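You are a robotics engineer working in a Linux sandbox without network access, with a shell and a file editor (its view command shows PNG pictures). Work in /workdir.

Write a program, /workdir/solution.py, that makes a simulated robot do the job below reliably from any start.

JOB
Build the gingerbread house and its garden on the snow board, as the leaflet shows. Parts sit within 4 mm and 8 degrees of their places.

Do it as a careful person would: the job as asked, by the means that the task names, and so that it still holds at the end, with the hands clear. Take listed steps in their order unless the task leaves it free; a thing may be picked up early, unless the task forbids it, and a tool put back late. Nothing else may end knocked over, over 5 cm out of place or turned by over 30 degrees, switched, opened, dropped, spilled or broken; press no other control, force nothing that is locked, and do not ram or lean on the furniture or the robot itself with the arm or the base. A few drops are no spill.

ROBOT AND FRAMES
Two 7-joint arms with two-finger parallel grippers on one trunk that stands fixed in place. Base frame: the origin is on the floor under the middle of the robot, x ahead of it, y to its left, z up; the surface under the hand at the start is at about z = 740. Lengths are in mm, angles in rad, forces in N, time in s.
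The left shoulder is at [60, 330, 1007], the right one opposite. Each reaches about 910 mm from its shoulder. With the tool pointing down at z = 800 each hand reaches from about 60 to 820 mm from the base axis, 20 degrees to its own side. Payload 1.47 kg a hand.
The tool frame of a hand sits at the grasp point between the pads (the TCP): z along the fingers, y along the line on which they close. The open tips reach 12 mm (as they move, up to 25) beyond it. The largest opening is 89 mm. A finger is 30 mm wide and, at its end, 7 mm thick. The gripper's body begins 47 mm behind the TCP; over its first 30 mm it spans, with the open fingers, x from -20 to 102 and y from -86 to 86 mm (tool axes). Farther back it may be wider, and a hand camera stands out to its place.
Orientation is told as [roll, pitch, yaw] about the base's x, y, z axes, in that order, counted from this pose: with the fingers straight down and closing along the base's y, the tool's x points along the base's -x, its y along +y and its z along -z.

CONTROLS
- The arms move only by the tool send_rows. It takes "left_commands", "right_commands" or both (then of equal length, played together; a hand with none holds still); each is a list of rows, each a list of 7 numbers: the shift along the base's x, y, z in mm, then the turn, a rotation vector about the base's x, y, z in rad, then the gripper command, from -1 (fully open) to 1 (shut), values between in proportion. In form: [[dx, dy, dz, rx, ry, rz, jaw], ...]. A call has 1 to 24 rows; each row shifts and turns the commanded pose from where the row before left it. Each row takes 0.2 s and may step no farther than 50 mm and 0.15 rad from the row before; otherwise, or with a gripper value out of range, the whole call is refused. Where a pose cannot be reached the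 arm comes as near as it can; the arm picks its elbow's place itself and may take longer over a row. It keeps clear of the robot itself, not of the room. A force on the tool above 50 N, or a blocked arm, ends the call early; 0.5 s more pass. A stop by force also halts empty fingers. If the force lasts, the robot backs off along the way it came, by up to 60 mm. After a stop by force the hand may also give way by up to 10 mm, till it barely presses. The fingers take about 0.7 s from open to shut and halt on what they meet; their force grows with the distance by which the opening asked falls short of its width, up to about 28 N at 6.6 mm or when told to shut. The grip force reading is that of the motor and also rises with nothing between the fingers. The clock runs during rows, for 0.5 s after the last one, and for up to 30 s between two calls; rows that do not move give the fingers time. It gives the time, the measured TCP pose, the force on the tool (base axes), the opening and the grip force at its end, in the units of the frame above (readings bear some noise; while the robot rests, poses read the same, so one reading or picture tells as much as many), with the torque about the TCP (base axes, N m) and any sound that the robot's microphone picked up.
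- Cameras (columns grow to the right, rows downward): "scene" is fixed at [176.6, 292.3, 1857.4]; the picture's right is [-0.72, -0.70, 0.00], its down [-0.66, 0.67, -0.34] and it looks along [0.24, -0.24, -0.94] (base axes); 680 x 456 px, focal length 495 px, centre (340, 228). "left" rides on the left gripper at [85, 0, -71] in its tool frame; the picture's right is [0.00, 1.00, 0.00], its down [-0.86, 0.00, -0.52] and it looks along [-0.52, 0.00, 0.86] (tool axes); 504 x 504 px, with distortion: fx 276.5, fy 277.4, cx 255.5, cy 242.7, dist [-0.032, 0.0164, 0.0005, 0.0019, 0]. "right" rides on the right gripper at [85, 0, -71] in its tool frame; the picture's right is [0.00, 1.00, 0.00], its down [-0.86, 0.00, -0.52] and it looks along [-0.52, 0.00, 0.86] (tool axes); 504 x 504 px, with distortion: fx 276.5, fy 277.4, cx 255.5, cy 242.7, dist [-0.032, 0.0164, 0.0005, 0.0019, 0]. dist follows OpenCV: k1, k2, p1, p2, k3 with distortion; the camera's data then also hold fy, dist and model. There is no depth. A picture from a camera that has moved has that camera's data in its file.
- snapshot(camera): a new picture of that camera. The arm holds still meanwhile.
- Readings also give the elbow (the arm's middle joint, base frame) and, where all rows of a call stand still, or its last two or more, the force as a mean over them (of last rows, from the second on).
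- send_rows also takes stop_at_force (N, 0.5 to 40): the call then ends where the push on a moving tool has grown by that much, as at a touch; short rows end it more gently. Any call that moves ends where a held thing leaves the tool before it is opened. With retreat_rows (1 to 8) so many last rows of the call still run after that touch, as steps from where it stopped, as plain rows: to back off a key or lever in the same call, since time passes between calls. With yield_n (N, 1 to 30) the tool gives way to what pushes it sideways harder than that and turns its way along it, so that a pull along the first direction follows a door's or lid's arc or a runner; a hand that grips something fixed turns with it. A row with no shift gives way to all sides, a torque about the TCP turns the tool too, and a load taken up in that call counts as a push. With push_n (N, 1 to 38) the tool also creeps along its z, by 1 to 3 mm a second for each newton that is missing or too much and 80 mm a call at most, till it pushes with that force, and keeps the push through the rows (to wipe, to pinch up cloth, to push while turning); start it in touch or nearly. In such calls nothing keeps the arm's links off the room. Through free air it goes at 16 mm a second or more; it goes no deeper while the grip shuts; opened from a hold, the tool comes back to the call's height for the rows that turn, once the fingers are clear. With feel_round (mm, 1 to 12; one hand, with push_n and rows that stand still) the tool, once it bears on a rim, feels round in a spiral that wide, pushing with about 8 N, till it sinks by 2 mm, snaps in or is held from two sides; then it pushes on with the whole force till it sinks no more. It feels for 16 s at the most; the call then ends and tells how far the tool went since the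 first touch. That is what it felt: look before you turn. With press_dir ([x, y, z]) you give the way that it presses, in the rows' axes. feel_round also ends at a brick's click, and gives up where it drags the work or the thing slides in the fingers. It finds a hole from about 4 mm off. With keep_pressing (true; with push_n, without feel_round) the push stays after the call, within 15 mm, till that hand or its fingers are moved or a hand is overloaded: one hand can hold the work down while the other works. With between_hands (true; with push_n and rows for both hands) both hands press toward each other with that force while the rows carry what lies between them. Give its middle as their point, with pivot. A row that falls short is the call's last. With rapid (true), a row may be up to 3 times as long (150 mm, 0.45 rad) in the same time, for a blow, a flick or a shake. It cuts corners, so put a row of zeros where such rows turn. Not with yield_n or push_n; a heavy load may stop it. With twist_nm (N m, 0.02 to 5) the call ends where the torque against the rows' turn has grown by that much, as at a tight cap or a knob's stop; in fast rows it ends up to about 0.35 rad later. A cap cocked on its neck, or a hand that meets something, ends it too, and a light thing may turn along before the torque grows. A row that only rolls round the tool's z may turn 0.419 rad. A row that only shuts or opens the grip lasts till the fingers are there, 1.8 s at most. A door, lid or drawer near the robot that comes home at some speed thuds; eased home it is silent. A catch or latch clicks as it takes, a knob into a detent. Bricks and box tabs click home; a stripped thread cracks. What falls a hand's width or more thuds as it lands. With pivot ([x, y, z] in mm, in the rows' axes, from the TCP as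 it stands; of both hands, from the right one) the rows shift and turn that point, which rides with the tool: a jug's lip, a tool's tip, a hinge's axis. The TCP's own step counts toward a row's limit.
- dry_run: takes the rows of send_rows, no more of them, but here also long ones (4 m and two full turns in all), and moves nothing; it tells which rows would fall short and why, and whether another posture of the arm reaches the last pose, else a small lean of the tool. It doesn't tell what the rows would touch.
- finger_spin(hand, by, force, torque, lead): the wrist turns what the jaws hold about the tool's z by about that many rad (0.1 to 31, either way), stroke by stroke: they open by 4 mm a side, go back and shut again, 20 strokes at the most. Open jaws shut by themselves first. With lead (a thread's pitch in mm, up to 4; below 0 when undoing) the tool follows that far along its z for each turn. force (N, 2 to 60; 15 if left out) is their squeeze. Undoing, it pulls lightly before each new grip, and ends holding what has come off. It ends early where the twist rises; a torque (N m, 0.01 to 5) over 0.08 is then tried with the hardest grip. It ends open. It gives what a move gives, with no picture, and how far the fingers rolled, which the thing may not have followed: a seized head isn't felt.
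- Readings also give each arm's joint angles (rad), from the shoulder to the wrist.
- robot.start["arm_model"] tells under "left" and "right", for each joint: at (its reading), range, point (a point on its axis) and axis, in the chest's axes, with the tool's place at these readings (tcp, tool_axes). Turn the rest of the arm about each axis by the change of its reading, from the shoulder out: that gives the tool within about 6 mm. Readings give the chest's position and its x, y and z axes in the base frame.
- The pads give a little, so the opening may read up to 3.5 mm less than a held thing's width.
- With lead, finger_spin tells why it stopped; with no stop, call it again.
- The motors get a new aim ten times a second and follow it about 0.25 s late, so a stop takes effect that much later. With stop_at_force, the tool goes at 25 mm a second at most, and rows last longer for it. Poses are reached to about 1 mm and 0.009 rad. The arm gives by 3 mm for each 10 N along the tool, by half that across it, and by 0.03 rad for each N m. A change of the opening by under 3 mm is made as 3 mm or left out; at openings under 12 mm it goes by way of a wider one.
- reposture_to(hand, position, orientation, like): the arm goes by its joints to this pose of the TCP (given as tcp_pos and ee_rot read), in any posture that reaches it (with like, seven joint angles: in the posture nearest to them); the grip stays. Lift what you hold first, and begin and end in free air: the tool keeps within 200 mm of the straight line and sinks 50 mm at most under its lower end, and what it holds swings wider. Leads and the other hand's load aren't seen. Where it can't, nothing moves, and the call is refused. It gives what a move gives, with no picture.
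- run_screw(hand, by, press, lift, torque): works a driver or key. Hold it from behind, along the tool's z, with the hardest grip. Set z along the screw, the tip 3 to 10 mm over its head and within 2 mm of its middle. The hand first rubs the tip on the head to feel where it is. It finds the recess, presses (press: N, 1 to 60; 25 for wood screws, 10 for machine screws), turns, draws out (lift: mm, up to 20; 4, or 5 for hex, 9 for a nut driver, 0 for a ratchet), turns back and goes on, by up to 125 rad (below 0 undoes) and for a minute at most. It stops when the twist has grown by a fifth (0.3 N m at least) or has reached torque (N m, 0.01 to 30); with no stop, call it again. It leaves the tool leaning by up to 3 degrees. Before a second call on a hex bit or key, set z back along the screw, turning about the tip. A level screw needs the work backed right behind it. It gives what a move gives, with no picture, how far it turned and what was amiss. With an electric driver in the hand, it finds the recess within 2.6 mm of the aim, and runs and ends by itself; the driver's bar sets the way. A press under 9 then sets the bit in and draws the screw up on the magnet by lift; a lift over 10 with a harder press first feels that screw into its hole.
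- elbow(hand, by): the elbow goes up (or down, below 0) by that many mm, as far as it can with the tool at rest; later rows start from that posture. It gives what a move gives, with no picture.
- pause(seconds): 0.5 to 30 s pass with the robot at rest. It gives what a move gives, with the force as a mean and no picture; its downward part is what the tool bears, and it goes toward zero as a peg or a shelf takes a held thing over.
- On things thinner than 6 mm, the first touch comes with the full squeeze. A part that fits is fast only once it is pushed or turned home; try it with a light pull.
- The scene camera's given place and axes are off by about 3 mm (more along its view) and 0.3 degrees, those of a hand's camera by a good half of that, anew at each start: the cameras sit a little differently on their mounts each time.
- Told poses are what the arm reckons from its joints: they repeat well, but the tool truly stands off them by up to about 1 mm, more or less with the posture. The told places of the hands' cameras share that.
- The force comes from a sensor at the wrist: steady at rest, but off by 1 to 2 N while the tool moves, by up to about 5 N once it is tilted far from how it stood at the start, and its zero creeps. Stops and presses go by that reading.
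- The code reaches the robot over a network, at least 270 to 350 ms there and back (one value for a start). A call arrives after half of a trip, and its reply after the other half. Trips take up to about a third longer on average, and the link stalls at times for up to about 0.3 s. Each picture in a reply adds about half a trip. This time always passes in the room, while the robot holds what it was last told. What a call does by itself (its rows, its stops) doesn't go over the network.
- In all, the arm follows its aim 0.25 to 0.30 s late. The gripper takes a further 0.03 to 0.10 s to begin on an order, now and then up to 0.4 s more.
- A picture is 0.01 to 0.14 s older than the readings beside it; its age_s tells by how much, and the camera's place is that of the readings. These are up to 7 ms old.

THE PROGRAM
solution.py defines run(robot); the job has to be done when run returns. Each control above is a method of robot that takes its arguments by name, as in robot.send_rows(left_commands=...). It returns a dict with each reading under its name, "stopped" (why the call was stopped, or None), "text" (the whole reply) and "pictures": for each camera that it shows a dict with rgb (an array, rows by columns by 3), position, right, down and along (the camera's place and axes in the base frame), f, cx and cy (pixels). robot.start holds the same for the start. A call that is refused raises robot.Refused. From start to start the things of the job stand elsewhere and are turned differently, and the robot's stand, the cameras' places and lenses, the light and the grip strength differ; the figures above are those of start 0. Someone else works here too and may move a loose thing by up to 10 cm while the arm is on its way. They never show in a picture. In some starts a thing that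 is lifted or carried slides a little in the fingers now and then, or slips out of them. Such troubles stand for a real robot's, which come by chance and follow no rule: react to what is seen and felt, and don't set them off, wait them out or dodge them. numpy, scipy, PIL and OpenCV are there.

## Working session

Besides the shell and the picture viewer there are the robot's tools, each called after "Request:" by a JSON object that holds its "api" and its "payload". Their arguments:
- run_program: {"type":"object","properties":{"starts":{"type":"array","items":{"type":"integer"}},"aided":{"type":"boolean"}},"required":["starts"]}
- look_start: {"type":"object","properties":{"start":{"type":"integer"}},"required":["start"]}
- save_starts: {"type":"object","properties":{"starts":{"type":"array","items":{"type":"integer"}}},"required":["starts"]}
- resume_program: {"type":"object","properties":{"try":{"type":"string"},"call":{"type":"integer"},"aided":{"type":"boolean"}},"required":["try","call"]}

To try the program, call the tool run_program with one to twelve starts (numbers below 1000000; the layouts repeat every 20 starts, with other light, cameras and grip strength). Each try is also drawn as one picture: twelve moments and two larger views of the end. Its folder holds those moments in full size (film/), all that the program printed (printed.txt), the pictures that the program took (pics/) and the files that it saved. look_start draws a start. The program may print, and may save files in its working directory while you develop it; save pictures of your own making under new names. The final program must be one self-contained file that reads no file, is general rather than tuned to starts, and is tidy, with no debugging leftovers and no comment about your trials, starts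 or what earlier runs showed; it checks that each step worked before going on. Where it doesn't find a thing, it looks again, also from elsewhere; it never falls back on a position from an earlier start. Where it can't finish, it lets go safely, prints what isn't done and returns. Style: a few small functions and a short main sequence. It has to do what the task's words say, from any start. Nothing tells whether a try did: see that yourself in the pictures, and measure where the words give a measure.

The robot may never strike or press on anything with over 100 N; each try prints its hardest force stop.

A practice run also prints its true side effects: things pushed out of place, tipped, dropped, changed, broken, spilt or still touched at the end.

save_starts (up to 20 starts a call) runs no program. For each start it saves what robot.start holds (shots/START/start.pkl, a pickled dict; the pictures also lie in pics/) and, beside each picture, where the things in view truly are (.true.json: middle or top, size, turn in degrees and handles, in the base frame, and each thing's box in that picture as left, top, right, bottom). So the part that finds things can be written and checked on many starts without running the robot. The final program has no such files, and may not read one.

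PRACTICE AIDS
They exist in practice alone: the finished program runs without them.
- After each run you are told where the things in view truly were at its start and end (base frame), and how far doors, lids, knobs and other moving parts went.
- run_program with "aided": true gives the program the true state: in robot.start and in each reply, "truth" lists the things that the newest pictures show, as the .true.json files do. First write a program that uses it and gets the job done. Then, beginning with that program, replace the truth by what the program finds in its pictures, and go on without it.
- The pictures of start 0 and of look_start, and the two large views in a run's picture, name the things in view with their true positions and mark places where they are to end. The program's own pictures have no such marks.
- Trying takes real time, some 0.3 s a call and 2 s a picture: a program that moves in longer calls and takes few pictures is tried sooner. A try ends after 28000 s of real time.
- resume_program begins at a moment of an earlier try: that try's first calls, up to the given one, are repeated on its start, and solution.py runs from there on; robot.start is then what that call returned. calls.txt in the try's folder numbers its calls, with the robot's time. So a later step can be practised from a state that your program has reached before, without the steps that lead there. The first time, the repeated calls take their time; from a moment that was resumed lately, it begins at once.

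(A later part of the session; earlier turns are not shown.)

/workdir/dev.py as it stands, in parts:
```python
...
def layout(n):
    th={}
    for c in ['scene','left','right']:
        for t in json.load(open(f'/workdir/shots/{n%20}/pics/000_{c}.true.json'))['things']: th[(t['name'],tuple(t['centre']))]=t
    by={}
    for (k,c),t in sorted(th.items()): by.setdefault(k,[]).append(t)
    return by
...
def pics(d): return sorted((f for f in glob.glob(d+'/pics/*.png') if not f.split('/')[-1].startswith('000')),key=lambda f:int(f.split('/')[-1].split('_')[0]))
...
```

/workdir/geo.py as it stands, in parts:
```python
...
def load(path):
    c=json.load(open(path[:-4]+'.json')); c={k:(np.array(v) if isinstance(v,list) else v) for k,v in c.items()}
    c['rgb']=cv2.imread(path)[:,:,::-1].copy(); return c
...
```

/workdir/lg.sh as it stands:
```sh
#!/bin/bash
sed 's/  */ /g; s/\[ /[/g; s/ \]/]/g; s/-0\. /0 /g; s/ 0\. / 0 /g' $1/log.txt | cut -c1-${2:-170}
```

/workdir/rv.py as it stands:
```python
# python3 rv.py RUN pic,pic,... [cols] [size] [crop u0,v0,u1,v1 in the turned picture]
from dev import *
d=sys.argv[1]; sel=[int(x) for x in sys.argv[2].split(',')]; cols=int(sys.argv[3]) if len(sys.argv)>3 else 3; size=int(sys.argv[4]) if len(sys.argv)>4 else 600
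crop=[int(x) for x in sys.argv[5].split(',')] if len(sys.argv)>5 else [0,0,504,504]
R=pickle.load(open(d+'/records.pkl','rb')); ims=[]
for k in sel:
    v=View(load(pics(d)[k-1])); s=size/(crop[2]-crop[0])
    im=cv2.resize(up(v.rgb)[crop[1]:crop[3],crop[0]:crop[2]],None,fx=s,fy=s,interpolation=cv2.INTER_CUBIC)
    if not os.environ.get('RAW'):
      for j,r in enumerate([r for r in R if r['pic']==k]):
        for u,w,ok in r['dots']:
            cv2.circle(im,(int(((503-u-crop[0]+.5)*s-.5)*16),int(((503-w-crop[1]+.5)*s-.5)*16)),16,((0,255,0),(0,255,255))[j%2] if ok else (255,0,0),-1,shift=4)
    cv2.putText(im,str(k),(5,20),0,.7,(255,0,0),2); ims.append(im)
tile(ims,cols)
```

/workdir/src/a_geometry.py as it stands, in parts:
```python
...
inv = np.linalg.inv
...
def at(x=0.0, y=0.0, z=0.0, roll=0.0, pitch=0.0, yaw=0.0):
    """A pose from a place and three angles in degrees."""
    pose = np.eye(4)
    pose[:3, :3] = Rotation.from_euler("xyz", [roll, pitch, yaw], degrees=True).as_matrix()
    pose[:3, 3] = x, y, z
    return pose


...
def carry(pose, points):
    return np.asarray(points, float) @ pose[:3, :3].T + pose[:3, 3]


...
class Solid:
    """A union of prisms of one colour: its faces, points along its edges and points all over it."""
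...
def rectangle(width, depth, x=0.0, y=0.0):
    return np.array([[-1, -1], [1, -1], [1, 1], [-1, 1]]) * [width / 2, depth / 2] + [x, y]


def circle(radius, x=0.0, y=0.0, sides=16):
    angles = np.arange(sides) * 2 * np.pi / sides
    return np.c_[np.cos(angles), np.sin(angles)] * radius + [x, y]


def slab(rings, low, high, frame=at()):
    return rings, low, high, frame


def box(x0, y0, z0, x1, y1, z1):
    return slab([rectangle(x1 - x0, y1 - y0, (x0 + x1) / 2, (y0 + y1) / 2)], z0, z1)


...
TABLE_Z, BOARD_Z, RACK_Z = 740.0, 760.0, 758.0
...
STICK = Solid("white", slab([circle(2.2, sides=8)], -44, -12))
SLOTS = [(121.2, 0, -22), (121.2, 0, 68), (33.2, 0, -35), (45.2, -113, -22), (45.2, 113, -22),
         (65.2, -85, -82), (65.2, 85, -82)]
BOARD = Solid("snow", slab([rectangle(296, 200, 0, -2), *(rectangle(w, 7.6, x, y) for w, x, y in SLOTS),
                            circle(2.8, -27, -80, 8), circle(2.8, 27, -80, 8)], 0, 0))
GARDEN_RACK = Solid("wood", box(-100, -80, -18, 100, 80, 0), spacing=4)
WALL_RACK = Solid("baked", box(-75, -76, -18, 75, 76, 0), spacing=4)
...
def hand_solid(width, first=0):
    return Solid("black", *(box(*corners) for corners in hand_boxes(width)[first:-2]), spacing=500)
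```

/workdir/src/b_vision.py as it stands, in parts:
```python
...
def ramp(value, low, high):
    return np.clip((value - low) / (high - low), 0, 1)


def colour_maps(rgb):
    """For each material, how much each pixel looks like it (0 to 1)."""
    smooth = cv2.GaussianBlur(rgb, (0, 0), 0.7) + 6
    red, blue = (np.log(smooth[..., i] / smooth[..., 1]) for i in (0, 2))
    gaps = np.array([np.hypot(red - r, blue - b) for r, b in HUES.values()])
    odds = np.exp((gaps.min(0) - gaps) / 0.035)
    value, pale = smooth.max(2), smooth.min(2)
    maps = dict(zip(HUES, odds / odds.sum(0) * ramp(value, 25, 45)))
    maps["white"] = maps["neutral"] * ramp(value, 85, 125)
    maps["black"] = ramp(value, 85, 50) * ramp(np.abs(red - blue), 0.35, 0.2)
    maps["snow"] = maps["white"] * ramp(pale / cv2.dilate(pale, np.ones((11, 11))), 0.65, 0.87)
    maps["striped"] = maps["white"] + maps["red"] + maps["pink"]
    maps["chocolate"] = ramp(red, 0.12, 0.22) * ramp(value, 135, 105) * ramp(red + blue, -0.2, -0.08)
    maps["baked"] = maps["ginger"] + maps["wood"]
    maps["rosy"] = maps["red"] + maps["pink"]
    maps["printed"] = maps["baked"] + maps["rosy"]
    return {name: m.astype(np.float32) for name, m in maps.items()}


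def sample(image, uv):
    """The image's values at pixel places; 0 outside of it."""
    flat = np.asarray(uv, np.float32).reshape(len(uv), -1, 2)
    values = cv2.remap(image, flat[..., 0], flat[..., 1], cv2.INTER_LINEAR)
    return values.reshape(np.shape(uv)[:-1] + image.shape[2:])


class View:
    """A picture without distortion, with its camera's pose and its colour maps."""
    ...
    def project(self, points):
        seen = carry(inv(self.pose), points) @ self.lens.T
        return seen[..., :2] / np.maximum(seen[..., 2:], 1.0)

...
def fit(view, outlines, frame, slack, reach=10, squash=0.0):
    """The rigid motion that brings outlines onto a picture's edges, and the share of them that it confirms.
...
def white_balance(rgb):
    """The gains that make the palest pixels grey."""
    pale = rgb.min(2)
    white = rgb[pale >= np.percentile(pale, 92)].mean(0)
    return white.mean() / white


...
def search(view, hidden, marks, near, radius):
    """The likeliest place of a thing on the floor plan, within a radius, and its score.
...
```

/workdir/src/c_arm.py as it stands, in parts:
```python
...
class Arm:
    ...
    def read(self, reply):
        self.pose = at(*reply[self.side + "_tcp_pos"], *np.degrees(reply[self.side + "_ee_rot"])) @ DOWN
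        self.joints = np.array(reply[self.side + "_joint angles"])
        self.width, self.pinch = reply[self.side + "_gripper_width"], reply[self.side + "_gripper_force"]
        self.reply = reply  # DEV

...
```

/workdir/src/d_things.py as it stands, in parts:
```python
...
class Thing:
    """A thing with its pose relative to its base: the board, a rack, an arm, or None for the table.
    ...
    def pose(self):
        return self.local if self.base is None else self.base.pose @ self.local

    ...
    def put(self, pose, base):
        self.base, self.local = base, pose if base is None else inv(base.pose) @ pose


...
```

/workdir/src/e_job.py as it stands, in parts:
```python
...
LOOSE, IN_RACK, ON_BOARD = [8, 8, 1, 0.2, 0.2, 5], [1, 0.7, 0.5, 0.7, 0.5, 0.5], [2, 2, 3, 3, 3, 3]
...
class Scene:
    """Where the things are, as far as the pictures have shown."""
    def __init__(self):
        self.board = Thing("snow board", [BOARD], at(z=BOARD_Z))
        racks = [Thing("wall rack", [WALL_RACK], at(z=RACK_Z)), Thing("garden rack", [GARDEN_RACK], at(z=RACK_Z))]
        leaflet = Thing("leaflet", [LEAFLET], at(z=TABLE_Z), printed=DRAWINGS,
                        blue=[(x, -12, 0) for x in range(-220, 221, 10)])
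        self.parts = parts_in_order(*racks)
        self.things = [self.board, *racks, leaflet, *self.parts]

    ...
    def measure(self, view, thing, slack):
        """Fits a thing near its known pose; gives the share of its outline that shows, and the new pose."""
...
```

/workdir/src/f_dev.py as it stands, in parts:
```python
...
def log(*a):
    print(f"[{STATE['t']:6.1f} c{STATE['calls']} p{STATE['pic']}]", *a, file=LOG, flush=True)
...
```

```bash
cd /workdir && ./lg.sh runs/015_start100 200 | grep -B6 -A6 "256.5 c185" | cut -c1-150; ./lg.sh runs/015_start109 200 | grep -B4 -A4 "693.6 c454" | cut -c1-150; sed -n '820,830p' runs/015_start101/calls.txt | cut -c1-200
```

```text
[236.2 c171 p39] aside (-2.2, 0) at [-2.3 0.31 12.95 0.28 0.09 -0.38] F [-0.4, -0.3, 0.4]
[237.4 c172 p39] FAIL it does not go in [('snow board', [415.0, 99.0, 750.0], -92.0, 0), ('gable wall', [564.0, 403.0, 832.0], -94.0, 0), ('gable wall
[241.6 c175 p39] == back gable
[241.6 c175 p39] plan back gable: left cost 0.08 grip [0. 0 128.98 0 0. 0.] goal [0. 68. -12. 0 0. 180.]
[246.0 c179 p40] fit back gable d [-4.22 -0.11 -0.11 -0.09 0 -0.6] share 0.60 n 323 true: [-0.5 2.4 -15.9] yaw -0 tilt 0/1
[254.6 c184 p40] grip 0.8 width 6.0 force 25.9
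[256.5 c185 p40] STOP send_rows stopped in row 4 (left hand): the held thing left the tool; the commanded pose is now the measured one
[256.5 c185 p40] FAIL stopped in row 4 (left hand): the held thing left the tool; the commanded pose is now the measured one [('snow board', [415.0, 9
[260.6 c188 p40] == front gable
[260.6 c188 p40] plan front gable: left cost 0.58 grip [8.54 0 127.48 0 -20. 180.] goal [0. -22. -12. 0 0 -0.]
[272.1 c193 p41] fit wall rack d [-1.07 0.04 -1.09 -0.05 -0.09 0.16] share 0.78 n 558 
[272.1 c193 p41] fit front gable d [0.31 -0.1 0 -0.14 0.13 -0.15] share 0.72 n 322 true: [1.5 1.5 1.] yaw 0 tilt 0/0
[280.6 c198 p41] grip 0.8 width 6.4 force 25.4
[286.7 c202 p42] fit snow board d [-0.01 -0.2 -0.37 0.04 0.03 -0.08] share 0.98 n 587 
[673.0 c442 p77] plan upper tree: right cost 0.06 grip [0. 0 70.98 0 0. 180.] goal [113. -22. 1. 0 0. 90.]
[677.5 c446 p78] fit garden rack d [-0.53 0.21 -0.75 0.03 0 -0.03] share 0.69 n 383 
[677.5 c446 p78] fit upper tree d [0.21 -0.04 -0.01 0.1 0.05 -0.07] share 0.72 n 76 true: [2.2 -0.2 1.9] yaw 0 tilt 0/0
[685.6 c451 p78] grip 0.8 width 6.5 force 18.9
[693.6 c454 p78] STOP send_rows stopped in row 24 (right hand): the held thing left the tool; the commanded pose is now the measured one
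[693.6 c454 p78] TEXT ['heard: thud']
[693.6 c454 p78] FAIL insert stopped in row 24 (right hand): the held thing left the tool; the commanded pose is now the measured one 0.0 3.7
[697.6 c457 p78] FAIL stopped in row 24 (right hand): the held thing left the tool; the commanded pose is now the measured one [('snow board', [524.0,
[697.6 c457 p78] == upper tree
[697.6 c457 p78] plan upper tree: right cost 0.09 grip [0. 0 70.98 0 0. 180.] goal [113. -22. 1. 0 0. 90.]
[700.7 c461 p79] fit garden rack d [1.82 1.25 0.4 0.09 0 0.05] share 0.56 n 486 
820 1229.6 s send_rows
821 1230.8 s send_rows
822 1232.0 s send_rows
823 1233.3 s send_rows
824 1234.5 s send_rows
825 1236.2 s send_rows
826 1236.5 s dry_run
827 1239.4 s send_rows
828 1240.6 s send_rows
829 1242.2 s send_rows
830 1243.3 s send_rows
```

```bash
cd /workdir && ./lg.sh runs/015_start109 200 | grep -A16 "693.6 c454" | tail -14 | cut -c1-170; python3 -c "
import pickle
for s in (109,111,101):
  print(s,[(t['name'][:9],t['centre'],t['yaw'],t['tilt']) for t in pickle.load(open(f'/workdir/runs/015_start{s}/end.pkl','rb')) if 'tree' in t['name'] or 'lolli' in t['name'] or 'rack' in t['name'] or 'roof' in t['name']])"; ./lg.sh runs/015_start109 200 | grep -E "  hand " | awk '{print $5,$6,$(NF-6),$(NF-5),$(NF-4)}' | awk '{k=$1$2; if(k!=p) print; p=k}'; RAW=1 python3 rv.py runs/015_start109 78,79,80 3 500
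```

```text
[697.6 c457 p78] plan upper tree: right cost 0.09 grip [0. 0 70.98 0 0. 180.] goal [113. -22. 1. 0 0. 90.]
[700.7 c461 p79] fit garden rack d [1.82 1.25 0.4 0.09 0 0.05] share 0.56 n 486 
[700.7 c461 p79] fit upper tree d [0.09 0.12 -0.01 0.05 0 -0.01] share 0.21 n 135 true: [-25.6 1.8 -175.3] yaw -1 tilt 0/0
[708.8 c466 p79] grip 0.8 width 3.7 force 0.1
[711.3 c468 p79] grip 1.5 width 3.1 force 0.1
[713.8 c470 p79] grip 2.2 width 2.7 force 0.1
[713.8 c470 p79] FAIL the fingers missed it [('snow board', [524.0, -3.0, 750.0], -73.0, 0), ('gable wall', [728.0, 301.0, 820.0], -71.0, 17), ('gable wall', [751.0, 310.
[713.8 c470 p79] == fence
[713.8 c470 p79] plan fence: right cost 0.77 grip [0 5.23 41.09 0 -15. -90.] goal [-85. -82. -12. 0 0. 180.]
[719.1 c474 p80] fit garden rack d [0.6 -0.81 0.46 0.17 0.08 0.03] share 0.74 n 325 
[719.1 c474 p80] fit fence d [0 -0.01 0.07 0.01 0.05 0.02] share 0.75 n 69 true: [-0.4 -0.8 0.8] yaw 0 tilt 0/0
[727.4 c479 p80] grip 0.8 width 63.9 force 7.8
[739.4 c484 p81] fit snow board d [-1.33 -1.22 -0.42 -0.07 0.09 -0.04] share 0.97 n 356 
[739.4 c484 p81] hand fence d [-0.01 0 0 0 0.02 -0.01] sq 0.017 share 0.17 n 81 pinch 8.2 true: [-0.9 -0.9 -5.4] yaw 0 tilt 1/0
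109 [('lower tre', [473.0, 99.0, 775.0], 107.0, 0), ('lower tre', [633.0, -343.0, 776.0], -90.0, 51), ('roof pane', [548.0, 24.0, 796.0], -166.0, 21), ('upper tre', [659.0, -346.0, 781.0], -91.0, 8), ('roof pane', [555.0, -22.0, 831.0], 17.0, 3), ('upper tre', [515.0, -127.0, 794.0], 16.0, 0), ('red lolli', [440.0, 0.0, 776.0], 138.0, 5), ('yellow lo', [457.0, -51.0, 776.0], 81.0, 2)]
111 [('lower tre', [395.0, -305.0, 774.0], -96.0, 0), ('lower tre', [436.0, -307.0, 780.0], -98.0, 15), ('roof pane', [336.0, 42.0, 787.0], -91.0, 10), ('upper tre', [490.0, 87.0, 794.0], -92.0, 0), ('roof pane', [396.0, 43.0, 771.0], 89.0, 0), ('upper tre', [264.0, 92.0, 794.0], -92.0, 0), ('red lolli', [396.0, 192.0, 748.0], -94.0, 78), ('yellow lo', [111.0, -136.0, 748.0], 65.0, 78)]
101 [('lower tre', [448.0, -389.0, 758.0], -85.0, 105), ('lower tre', [497.0, -395.0, 767.0], -83.0, 76), ('roof pane', [370.0, 259.0, 752.0], 177.0, 0), ('upper tre', [397.0, 45.0, 794.0], 4.0, 0), ('roof pane', [384.0, -424.0, 751.0], 95.0, 0), ('upper tre', [418.0, -179.0, 794.0], 4.0, 0), ('red lolli', [344.0, -46.0, 776.0], -5.0, 5), ('yellow lo', [355.0, -106.0, 768.0], 63.0, 78)]
```

View /workdir/tmp/a.png

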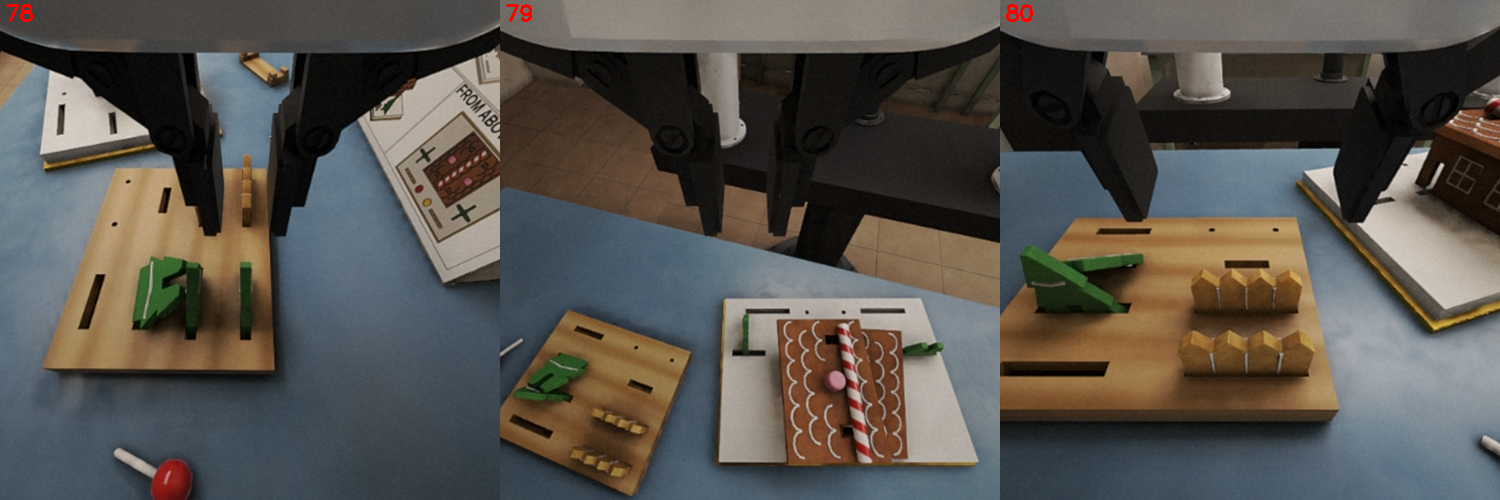

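```bash
cd /workdir
cat > m4.py <<'E'
from dev import *
for d,k in (('runs/017_start100',48),('runs/017_start100',18),('runs/017_start101',18),('runs/017_start106',4),('runs/017_start117',4)):
    R=[r for r in pickle.load(open(d+'/records.pkl','rb')) if r['pic']==k and r['name']=='snow board']
    if not R: continue
    r=R[0]; p=load(pics(d)[k-1]); v=View(p,white_balance(p['rgb'])); v.pose=r['view']
    c=carry(inv(r['pose']),v.pose[:3,3]); print(d,k,c.round())
    zs=np.arange(3,-22,-1.)
    for y in (-102,98):
        if c[1]*np.sign(y)<abs(y)+30: continue
        pts=np.array([[(x,y,z) for x in np.linspace(-40,40,20)+np.clip(c[0],-100,100)] for z in zs])
        uv=v.project(carry(r['pose'],pts)); 
        print(' '.join(f'{z:.0f}:{a[0]:.0f}/{a[2]:.0f}' for z,a in zip(zs,sample(v.rgb,uv).mean(1))))
E
python3 m4.py
```

```text
runs/017_start100 48 [ -81. -201.  141.]
3:216/218 2:216/218 1:209/210 0:189/190 -1:168/169 -2:159/159 -3:157/156 -4:155/155 -5:155/154 -6:153/152 -7:150/149 -8:147/144 -9:144/140 -10:142/136 -11:139/130 -12:132/112 -13:119/83 -14:111/54 -15:114/37 -16:123/32 -17:132/32 -18:140/35 -19:149/44 -20:162/61 -21:167/75
runs/017_start100 18 [   0. -171.  126.]
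3:203/200 2:204/202 1:200/198 0:177/174 -1:154/151 -2:148/145 -3:146/142 -4:145/140 -5:143/138 -6:142/137 -7:141/135 -8:138/132 -9:133/126 -10:128/119 -11:124/112 -12:119/100 -13:107/69 -14:101/39 -15:107/28 -16:119/28 -17:130/31 -18:138/33 -19:144/35 -20:146/36 -21:151/46
runs/017_start101 18 [-45. 107. 279.]
runs/017_start117 4 [-86.  40. 265.]
```

```bash
cd /workdir && cat t4.py; cat geo.py | head -30; python3 - <<'E'
from dev import *
for n in range(20):
    L=layout(n); f=lambda k:[(*[int(x) for x in t['centre'][:2]],int(t['yaw'])) for t in L.get(k,[])]
    print(n,'B',f('snow board'),'G',f('gable wall')[:1],'D',f('chocolate door panel'),'R',f('roof panel'),'r',f('red lollipop'),'y',f('yellow lollipop'))
print(L.keys())
E
```

```text
from dev import *
for n in map(int,sys.argv[1:]) if len(sys.argv)>1 else range(20):
    B=Builder(Fake(n)); t=time.time()
    try: true_scene(n,B.scene)
    except Exception as e: print(n,'layout incomplete',repr(e)); continue
    roofs=[p for p in B.scene.parts if p.solids[0] is ROOF]
    if (roofs[0].middle[1] > roofs[1].middle[1]) != (B.scene.board.pose[1, 0] < 0): roofs[0].goals, roofs[1].goals = roofs[1].goals, roofs[0].goals
    out=[]; board=B.scene.board.pose
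    for p in B.scene.parts:
        c,arm,grip,goal=B.plan(p,p.pose,p.grips,[board@g for g in p.goals])
        if p.solids[0] is ROOF: B.free_spots.append(p.middle[:2])
        if arm: out.append(f'{arm.side[0].upper()}{p.grips.index(grip)}:{c:.1f}')
        else: out.append('FAIL-'+p.name); goal=board@p.goals[0]
        if STICK in p.solids and c>4:
            places = [at(*spot, yaw=yaw) @ LYING for spot in B.free_spots for yaw in range(0, 360, 45)]
            costs = [B.plan(p, place, p.grips[:1], [board @ g for g in p.goals[::2]])[0] for place in places]
            goals = [place for place, cost in zip(places, costs) if cost < min(costs) + 1]
            gs=ball_grips((0, 25, -25, 180, 155, 205), (0, 20, -20))
            c2,a2,g2,_=B.plan(p,p.pose,gs,goals)
            out.append(f'(turn {min(costs):.1f} n{len(goals)} {c2:.1f})')
        p.put(goal,B.scene.board)
    print(n,vec(B.scene.board.pose)[[0,1,5]],' '.join(out),round(time.time()-t),flush=True)
import numpy as np, cv2, json, pickle
def load(path):
    c=json.load(open(path[:-4]+'.json')); c={k:(np.array(v) if isinstance(v,list) else v) for k,v in c.items()}
    c['rgb']=cv2.imread(path)[:,:,::-1].copy(); return c
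def KD(c):
    K=np.array([[c['f'],0,c['cx']],[0,c.get('fy',c['f']),c['cy']],[0,0,1.]]); return K,np.array(c.get('dist',np.zeros(5)),float)
def Rm(c): 
    R=np.array([c['right'],c['down'],c['along']],float); u,_,v=np.linalg.svd(R); return u@v
def proj(c,P):
    P=np.asarray(P,float); q=(P.reshape(-1,3)-c['position'])@Rm(c).T
    K,D=KD(c); x=q[:,0]/q[:,2]; y=q[:,1]/q[:,2]; r2=x*x+y*y
    k=1+D[0]*r2+D[1]*r2*r2
    xd=x*k+2*D[2]*x*y+D[3]*(r2+2*x*x); yd=y*k+D[2]*(r2+2*y*y)+2*D[3]*x*y
    return np.stack([K[0,0]*xd+K[0,2],K[1,1]*yd+K[1,2]],-1).reshape(P.shape[:-1]+(2,))
def rays(c,uv):
    K,D=KD(c); n=cv2.undistortPoints(np.asarray(uv,float).reshape(-1,1,2),K,D).reshape(-1,2)
    return np.c_[n,np.ones(len(n))]@Rm(c)
def hit(c,uv,z):
    d=rays(c,uv); return c['position']+d*((z-c['position'][2])/d[:,2])[:,None]
def rect(c,o,ex,ey,xr,yr,s):
    xs=np.arange(xr[0],xr[1],1/s); ys=np.arange(yr[1],yr[0],-1/s)
    X,Y=np.meshgrid(xs,ys); P=np.array(o)+X[...,None]*np.array(ex)+Y[...,None]*np.array(ey)
    uv=proj(c,P).astype(np.float32)
    return cv2.remap(c['rgb'],uv[...,0],uv[...,1],cv2.INTER_CUBIC)
def grid(im,xr,yr,s,step=10):
    im=im.copy(); ov=im.copy()
    for x in range(int(np.ceil(xr[0]/step))*step,int(xr[1])+1,step):
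        u=int(round((x-xr[0])*s)); cv2.line(ov,(u,0),(u,im.shape[0]),(0,255,255),1); cv2.putText(im,str(x),(u+1,10),0,.35,(255,255,0),1);cv2.putText(ov,str(x),(u+1,10),0,.35,(255,255,0),1)
    for y in range(int(np.ceil(yr[0]/step))*step,int(yr[1])+1,step):
        v=int(round((yr[1]-y)*s)); cv2.line(ov,(0,v),(im.shape[1],v),(0,255,255),1); cv2.putText(im,str(y),(1,v-1),0,.35,(255,255,0),1);cv2.putText(ov,str(y),(1,v-1),0,.35,(255,255,0),1)
0 B [(415, 99, -92)] G [(566, 405, -92)] D [(465, -135, -90)] R [(317, -147, -86), (347, 465, -115)] r [(578, -43, -138)] y [(260, 78, -23)]
1 B [(426, -66, -84)] G [(579, 218, -82)] D [(520, -290, -90)] R [(371, 254, 174), (374, -452, 106)] r [(694, -195, -12)] y [(692, -373, 13)]
2 B [(407, 52, -92)] G [(503, 313, -105)] D [(511, -200, -99)] R [(284, 317, -83), (331, -214, -101)] r [(249, 37, -88)] y [(595, -28, -70)]
3 B [(506, -10, -83)] G [(659, 292, -127)] D [(570, -240, -90)] R [(434, 263, -85), (437, -293, 83)] r [(334, -165, -97)] y [(728, -259, -22)]
4 B [(467, 92, -84)] G [(600, 400, -107)] D [(569, -147, -90)] R [(387, -257, -4), (389, 431, -118)] r [(299, 137, 3)] y [(312, -18, -9)]
5 B [(483, 38, -90)] G [(620, 319, -76)] D [(523, -221, -66)] R [(334, 447, -80), (356, -323, -10)] r [(337, -69, -14)] y [(323, 197, -41)]
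6 B [(510, -63, 82)] G [(628, 214, -85)] D [(565, -326, -80)] R [(406, -315, -89), (430, 187, -166)] r [(399, -455, 44)] y [(646, -491, -5)]
7 B [(431, 6, -89)] G [(562, 299, -75)] D [(430, -228, -90)] R [(299, -252, -93), (344, 319, -150)] r [(280, -129, -137)] y [(573, -463, 105)]
8 B [(449, 100, 98)] G [(562, 395, -111)] D [(560, -162, -82)] R [(347, 479, 120), (407, -177, -98)] r [(357, -312, 12)] y [(279, -153, 9)]
9 B [(525, -2, -73)] G [(710, 296, -71)] D [(620, -240, -90)] R [(454, -305, 142), (477, 329, 162)] r [(635, -452, 67)] y [(746, -105, 134)]
10 B [(453, 2, -84)] G [(613, 273, -84)] D [(561, -280, -104)] R [(362, -346, -105), (420, 392, 7)] r [(287, -192, -63)] y [(292, 46, 171)]
11 B [(377, 68, 179)] G [(615, 310, -102)] D [(456, -204, -90)] R [(322, -140, -89), (406, 300, 77)] r [(512, -89, -41)] y [(630, -232, -33)]
12 B [(424, 61, -93)] G [(532, 317, -96)] D [(472, -179, -84)] R [(321, -304, 92), (324, 414, 151)] r [(403, -413, -68)] y [(344, -127, -92)]
13 B [(471, 8, -88)] G [(555, 284, -75)] D [(512, -250, -89)] R [(351, -330, -112), (353, 300, -91)] r [(299, -158, -179)] y [(325, -14, 17)]
14 B [(516, 88, -87)] G [(648, 376, -104)] D [(519, -156, -85)] R [(371, -215, -104), (432, 348, -163)] r [(695, -185, 85)] y [(670, -57, 153)]
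15 B [(479, 57, -93)] G [(582, 363, -73)] D [(572, -211, -92)] R [(367, 420, 23), (370, -275, -17)] r [(309, 3, 83)] y [(311, -72, -106)]
16 B [(385, 15, -94)] G [(572, 296, -78)] D [(494, -228, -81)] R [(347, 357, -142), (357, -244, 91)] r [(399, -443, 104)] y [(256, -308, -109)]
17 B [(464, 63, 95)] G [(708, 306, -98)] D [(585, -181, -80)] R [(418, -262, -179), (497, 419, 58)] r [(748, -271, 173)] y [(346, -161, 144)]
18 B [(555, 96, -99)] G [(688, 363, -92)] D [(620, -140, -90)] R [(469, -189, 96), (475, 407, -75)] r [(749, -54, 108)] y [(769, -150, -162)]
19 B [(396, 40, -80)] G [(535, 359, -105)] D [(470, -190, -90)] R [(305, 309, -100), (322, -316, -3)] r [(522, -414, -122)] y [(610, -180, -84)]
dict_keys(['biscuit fence', 'chocolate door panel', 'gable wall', 'lower tree piece', 'red lollipop', 'roof panel', 'side wall', 'snow board', 'upper tree piece', 'yellow lollipop'])
```

```bash
cd /workdir && cat > ev.py <<'E'
# python3 ev.py RUN : true end errors in the true board frame (aided runs)
import pickle,sys,glob,numpy as np,re,os
G=[('gable wall',0,68,815,0),('gable wall',0,-22,815,0),('side wall',43,23,790,90),('side wall',-43,23,790,90),('chocolate door panel',0,-35,778,0),('roof panel',44,23,856.5,90),('roof panel',-44,23,856.5,90),
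 ('lower tree piece',-113,-22,775,0),('lower tree piece',113,-22,775,0),('upper tree piece',-113,-22,795,90),('upper tree piece',113,-22,795,90),('biscuit fence',-85,-82,770,0),('biscuit fence',85,-82,770,0),('red lollipop',-27,-80,775.5,None),('yellow lollipop',27,-80,775.5,None)]
for d in sorted(glob.glob(f'runs/{sys.argv[1]}*')):
    if not os.path.exists(d+'/end.pkl'): print(d,'no end'); continue
    T=pickle.load(open(d+'/end.pkl','rb')); b=[t for t in T if t['name']=='snow board'][0]; a=np.radians(b['yaw']); R=np.array([[np.cos(a),np.sin(a)],[-np.sin(a),np.cos(a)]])
    out=[];bad=0
    for n,x,y,z,yaw in G:
        c=[(np.r_[R@(np.array(t['centre'][:2])-b['centre'][:2])+[0,-2]-[x,y],t['centre'][2]-z],t) for t in T if t['name']==n]
        if not c: out.append(n[:5]+' ?'); continue
        e,t=min(c,key=lambda c:np.linalg.norm(c[0])); tilt=t['tilt']-(45 if 'roof' in n else 0); m=np.linalg.norm(e)
        if m>3 or abs(tilt)>5: out.append(f'{n[:7]}{x:+d} {e.round().astype(int).tolist()} tilt {tilt}'); bad+=m>4.5 or abs(tilt)>8
    L=open(d+'/log.txt').read()
    print(d[5:],'OK ' if not bad else 'BAD',re.findall(r'\[ *([\d.]+) c',L)[-1],'s fails',L.count('FAIL'),'thuds',L.count('thud'),'|','; '.join(out))
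E
python3 ev.py 017; python3 -c "
import pickle;print([t['name'] for t in pickle.load(open('/workdir/runs/017_start100/end.pkl','rb'))])"
for s in 100 101 106 117; do ./lg.sh runs/017_start$s 200 | awk '/==/{if(l)print l; l=""} / fit /{l=$0} END{print l}' | grep -v "snow\|rack" | sed 's/.*fit //; s/ d .*share/ /; s/true.*//' | tr '\n' ';'; echo; done
```

```text
017_start100 BAD 1561.4 s fails 4 thuds 0 | biscuit+85 [-170, -1, 0] tilt 0; red lol-27 [-1, 1, 0] tilt 7
017_start101 BAD 1528.1 s fails 4 thuds 0 | lower t-113 [226, 0, 0] tilt 0
runs/017_start106 no end
runs/017_start117 no end
['snow board', 'gable wall', 'gable wall', 'chocolate door panel', 'lower tree piece', 'lower tree piece', 'biscuit fence', 'biscuit fence', 'side wall', 'roof panel', 'upper tree piece', 'side wall', 'roof panel', 'upper tree piece', 'red lollipop', 'yellow lollipop']
back gable  0.80 n 288 ;front gable  0.92 n 317 ;right wall  0.85 n 100 ;left wall  0.88 n 105 ;door  0.73 n 77 ;roof panel  0.95 n 175 ;roof panel  0.97 n 113 ;candy stick  0.88 n 226 ;lower tree  0.96 n 136 ;lower tree  0.84 n 116 ;upper tree  0.94 n 80 ;upper tree  0.84 n 44 ;fence  0.81 n 69 ;red lollipop  0.79 n 68 ;yellow lollipop  0.81 n 67 ;
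back gable  0.96 n 288 ;front gable  0.85 n 308 ;right wall  0.73 n 108 ;left wall  0.86 n 110 ;door  0.57 n 93 ;roof panel  0.95 n 168 ;roof panel  0.94 n 122 ;candy stick  0.81 n 215 ;lower tree  0.88 n 116 ;upper tree  0.87 n 131 ;upper tree  1.00 n 41 ;fence  0.94 n 70 ;fence  0.99 n 70 ;red lollipop  0.68 n 68 ;yellow lollipop  0.43 n 70 ;
back gable  0.93 n 302 ;front gable  0.83 n 294 ;right wall  0.94 n 101 ;left wall  0.97 n 95 ;door  0.66 n 82 ;door  0.93 n 105 ;roof panel  0.97 n 154 ;roof panel  0.97 n 118 ;candy stick  0.91 n 178 ;lower tree  0.74 n 121 ;upper tree  0.98 n 103 ;upper tree  0.80 n 45 ;fence  0.97 n 70 ;fence  0.69 n 70 ;
back gable  0.93 n 287 ;front gable  0.91 n 294 ;right wall  0.84 n 90 ;left wall  0.86 n 85 ;door  0.99 n 75 ;
```

```bash
cd /workdir && cp -r src tmp/src_017 && python3 - <<'E'
import re
def sub(f,a,b,n=1):
    s=open(f).read(); assert s.count(a)>=1,(f,a); open(f,'w').write(s.replace(a,b) if n==0 else s.replace(a,b,n))
f='src/a_geometry.py'
sub(f,'''SLOTS = [(121.2, 0, -22), (121.2, 0, 68), (33.2, 0, -35), (45.2, -113, -22), (45.2, 113, -22),
         (65.2, -85, -82), (65.2, 85, -82)]
BOARD = Solid("snow", slab([rectangle(296, 200, 0, -2), *(rectangle(w, 7.6, x, y) for w, x, y in SLOTS),
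                            circle(2.8, -27, -80, 8), circle(2.8, 27, -80, 8)], 0, 0))
''','''BOARD = Solid("snow", box(-148, -102, -12.5, 148, 98, 0))
SLOTS = Solid("gap", slab([circle(2.8, -27, -80, 8), circle(2.8, 27, -80, 8), *(rectangle(w, 7.6, x, y) for w, x, y in [
    (121.2, 0, -22), (121.2, 0, 68), (33.2, 0, -35), (45.2, -113, -22), (45.2, 113, -22), (65.2, -85, -82),
    (65.2, 85, -82)])], 0, 0))
''')
f='src/b_vision.py'
sub(f,'''    maps["snow"] = maps["white"] * ramp(pale / cv2.dilate(pale, np.ones((11, 11))), 0.65, 0.87)
''','''    maps["snow"] = maps["neutral"] * ramp(value, 50, 80)
    maps["gap"] = 1 - maps["white"] * ramp(pale / cv2.dilate(pale, np.ones((11, 11))), 0.65, 0.87)
''')
f='src/e_job.py'
sub(f,'Thing("snow board", [BOARD], at(z=BOARD_Z))','Thing("snow board", [BOARD, SLOTS], at(z=BOARD_Z))')
E
cat > t10.py <<'E'
# board fits on recorded pictures: python3 t10.py RUN...   (prior = truth + noise)
from dev import *
import re
rng=np.random.default_rng(0); out=[]
for d in sys.argv[1:]:
    n=int(d.split('start')[1]); R=pickle.load(open(d+'/records.pkl','rb')); L=open(d+'/log.txt').read().split('\n'); P=pics(d)
    heads=[(int(re.search(r' p(\d+)\]',l).group(1)),l.split('== ')[1]) for l in L if '] == ' in l]
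    b=layout(n)['snow board'][0]; res=[]
    for r in [r for r in R if r['name']=='snow board'][::int(os.environ.get('STEP',2))]:
        S=Scene(); S.board.found=True
        names=[p.name for p in S.parts]; k=0; last=None
        for pic,name in heads:
            if pic<r['pic'] and name in names: k=max(k,names.index(name)+(name==last and names.count(name)>1)); last=name
        for p in S.parts[:k]: p.put(p.goals[0],None); p.base=S.board
        for p in S.parts[k:]: p.found=False; p.base=None
        p=load(P[r['pic']-1]); v=View(p,white_balance(load(P[0 if 'right' in P[r['pic']-1] else 1])['rgb'])); v.pose=r['view']; v.hand=hand_solid(30),r['tool']
        ref=r['pose']; 
        S.board.local=ref@at(*rng.normal(0,2,2),rng.normal(0,.5),yaw=rng.normal(0,.3))
        sh,pose=S.measure(v,S.board,LOOSE)
        e=(inv(ref)@pose)[:3,3]; t=(inv(pose)@at(*b['centre'][:2],760))[:3,3]+[0,2,0]
        res.append((r['pic'],sh,*e,*t))
        if sh<.6 or np.abs(e).max()>1.5: print('  ',r['pic'],S.parts[k].name,f'{sh:.2f} n{fit.total}',e.round(1),'true',t.round(1))
    res=np.array(res); print(d,len(res),'share',np.percentile(res[:,1],[5,50]),'vs old',res[:,2:5].mean(0),res[:,2:5].std(0),'truth',res[:,5:].mean(0),res[:,5:].std(0))
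E
python3 t10.py runs/017_start100 runs/017_start101 runs/017_start106 runs/017_start117 runs/015_start109 2>&1 | cut -c1-170
```

```text
   37 lower tree 0.89 n377 [-2.5 -0.1  0.2] true [ 2.9  1.2 -0.3]
   51 fence 0.56 n291 [-0.1 -0.4  0. ] true [ 0.9  9.9 -0.4]
   53 fence 0.51 n255 [-0.6  1.8  0.8] true [ 1.  13.2 -1.1]
   55 fence 0.54 n253 [-0.3  3.2 -0.1] true [ 0.6 12.8 -0.1]
   57 fence 0.28 n252 [ 0.2 -6.8 -0.3] true [ 0.4 23.7 -0. ]
   59 fence 0.53 n247 [-0.3  4.3 -0. ] true [ 0.3 14.2 -0.4]
   61 fence 0.51 n242 [-0.9  4.4  0.1] true [ 0.7 15.  -0.6]
   65 fence 0.31 n296 [-0.3 -0.1 -0.2] true [ 0.8 24.7  0.1]
runs/017_start100 36 share [0.46 0.91] vs old [-0.08  0.04  0.02] [0.49 1.66 0.31] truth [ 0.93  4.21 -0.12] [0.63 6.35 0.42]
   68 lower tree 0.91 n390 [-3.1 -0.  -0.1] true [ 2.8 -1.1 -0. ]
runs/017_start101 38 share [0.76 0.94] vs old [-0.05 -0.14 -0.28] [0.54 0.32 0.2 ] truth [0.64 0.06 0.56] [1.27 0.79 0.6 ]
   38 lower tree 0.85 n340 [ 4.9  0.1 -0.1] true [-3.3 -0.3  0.3]
   40 lower tree 0.84 n340 [ 5.2  0.1 -0.2] true [-3.3  0.   0.3]
   42 lower tree 0.86 n340 [ 5.   0.1 -0.3] true [-3.4  0.   0.5]
   44 lower tree 0.84 n336 [ 5.6  0.  -0.5] true [-3.7 -0.   0.8]
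   46 lower tree 0.85 n340 [ 5.3  0.  -0.3] true [-3.6  0.2  0.5]
   48 lower tree 0.85 n330 [ 5.7  0.1 -0.3] true [-4.3  0.2  0.4]
   54 lower tree 0.92 n301 [ 4.8  0.1 -0.3] true [-3.1  0.1  0.5]
   56 lower tree 0.94 n294 [ 5.1  0.1 -0.3] true [-3.3  0.1  0.5]
   58 lower tree 0.94 n291 [ 4.8  0.1 -0.3] true [-3.1  0.1  0.5]
   60 lower tree 0.92 n300 [ 5.1  0.1 -0.4] true [-3.2  0.   0.5]
   62 lower tree 0.93 n297 [ 4.9  0.1 -0.4] true [-3.1  0.2  0.6]
   64 lower tree 0.94 n295 [ 5.3  0.  -0.4] true [-3.5  0.3  0.7]
runs/017_start106 28 share [0.83 0.89] vs old [ 2.21  0.07 -0.19] [2.55 0.1  0.29] truth [-1.21  0.28  0.62] [1.97 0.44 0.38]
runs/017_start117 5 share [0.84 0.95] vs old [-0.01  0.    0.09] [0.03 0.02 0.23] truth [-0.73  4.39  0.03] [1.7  1.19 0.37]
   39 lower tree 0.88 n343 [-4.9 -0.1 -0.4] true [3.3 0.1 0.9]
   45 lower tree 0.87 n346 [-5.  -0.  -0.2] true [ 3.5 -0.1  0.8]
   47 lower tree 0.88 n347 [-5.  -0.1 -0.2] true [3.3 0.1 0.9]
   49 lower tree 0.85 n340 [-5.1  0.  -0.2] true [ 3.6 -0.2  0.9]
   51 lower tree 0.84 n347 [-5.2 -0.1 -0.3] true [3.5 0.5 1.1]
   53 lower tree 0.89 n351 [-5.4 -0.  -0.3] true [3.7 0.6 1. ]
   55 lower tree 0.82 n349 [-2.1  0.1 -0.2] true [0.5 1.  0.9]
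runs/015_start109 28 share [0.83 0.9 ] vs old [-1.13 -0.2  -0.2 ] [2.12 0.23 0.24] truth [-0.19  0.37  0.69] [2.13 1.48 0.46]
```

```bash
cd /workdir && python3 rv.py runs/017_start106 38,54 2 700; cp tmp/a.png tmp/b.png; RAW=1 python3 rv.py runs/017_start106 38,54 2 700; python3 -c "
import cv2,numpy as np
cv2.imwrite('/workdir/tmp/a.png',np.vstack([cv2.imread('/workdir/tmp/b.png'),cv2.imread('/workdir/tmp/a.png')]))"
```

```text
(no output)
```

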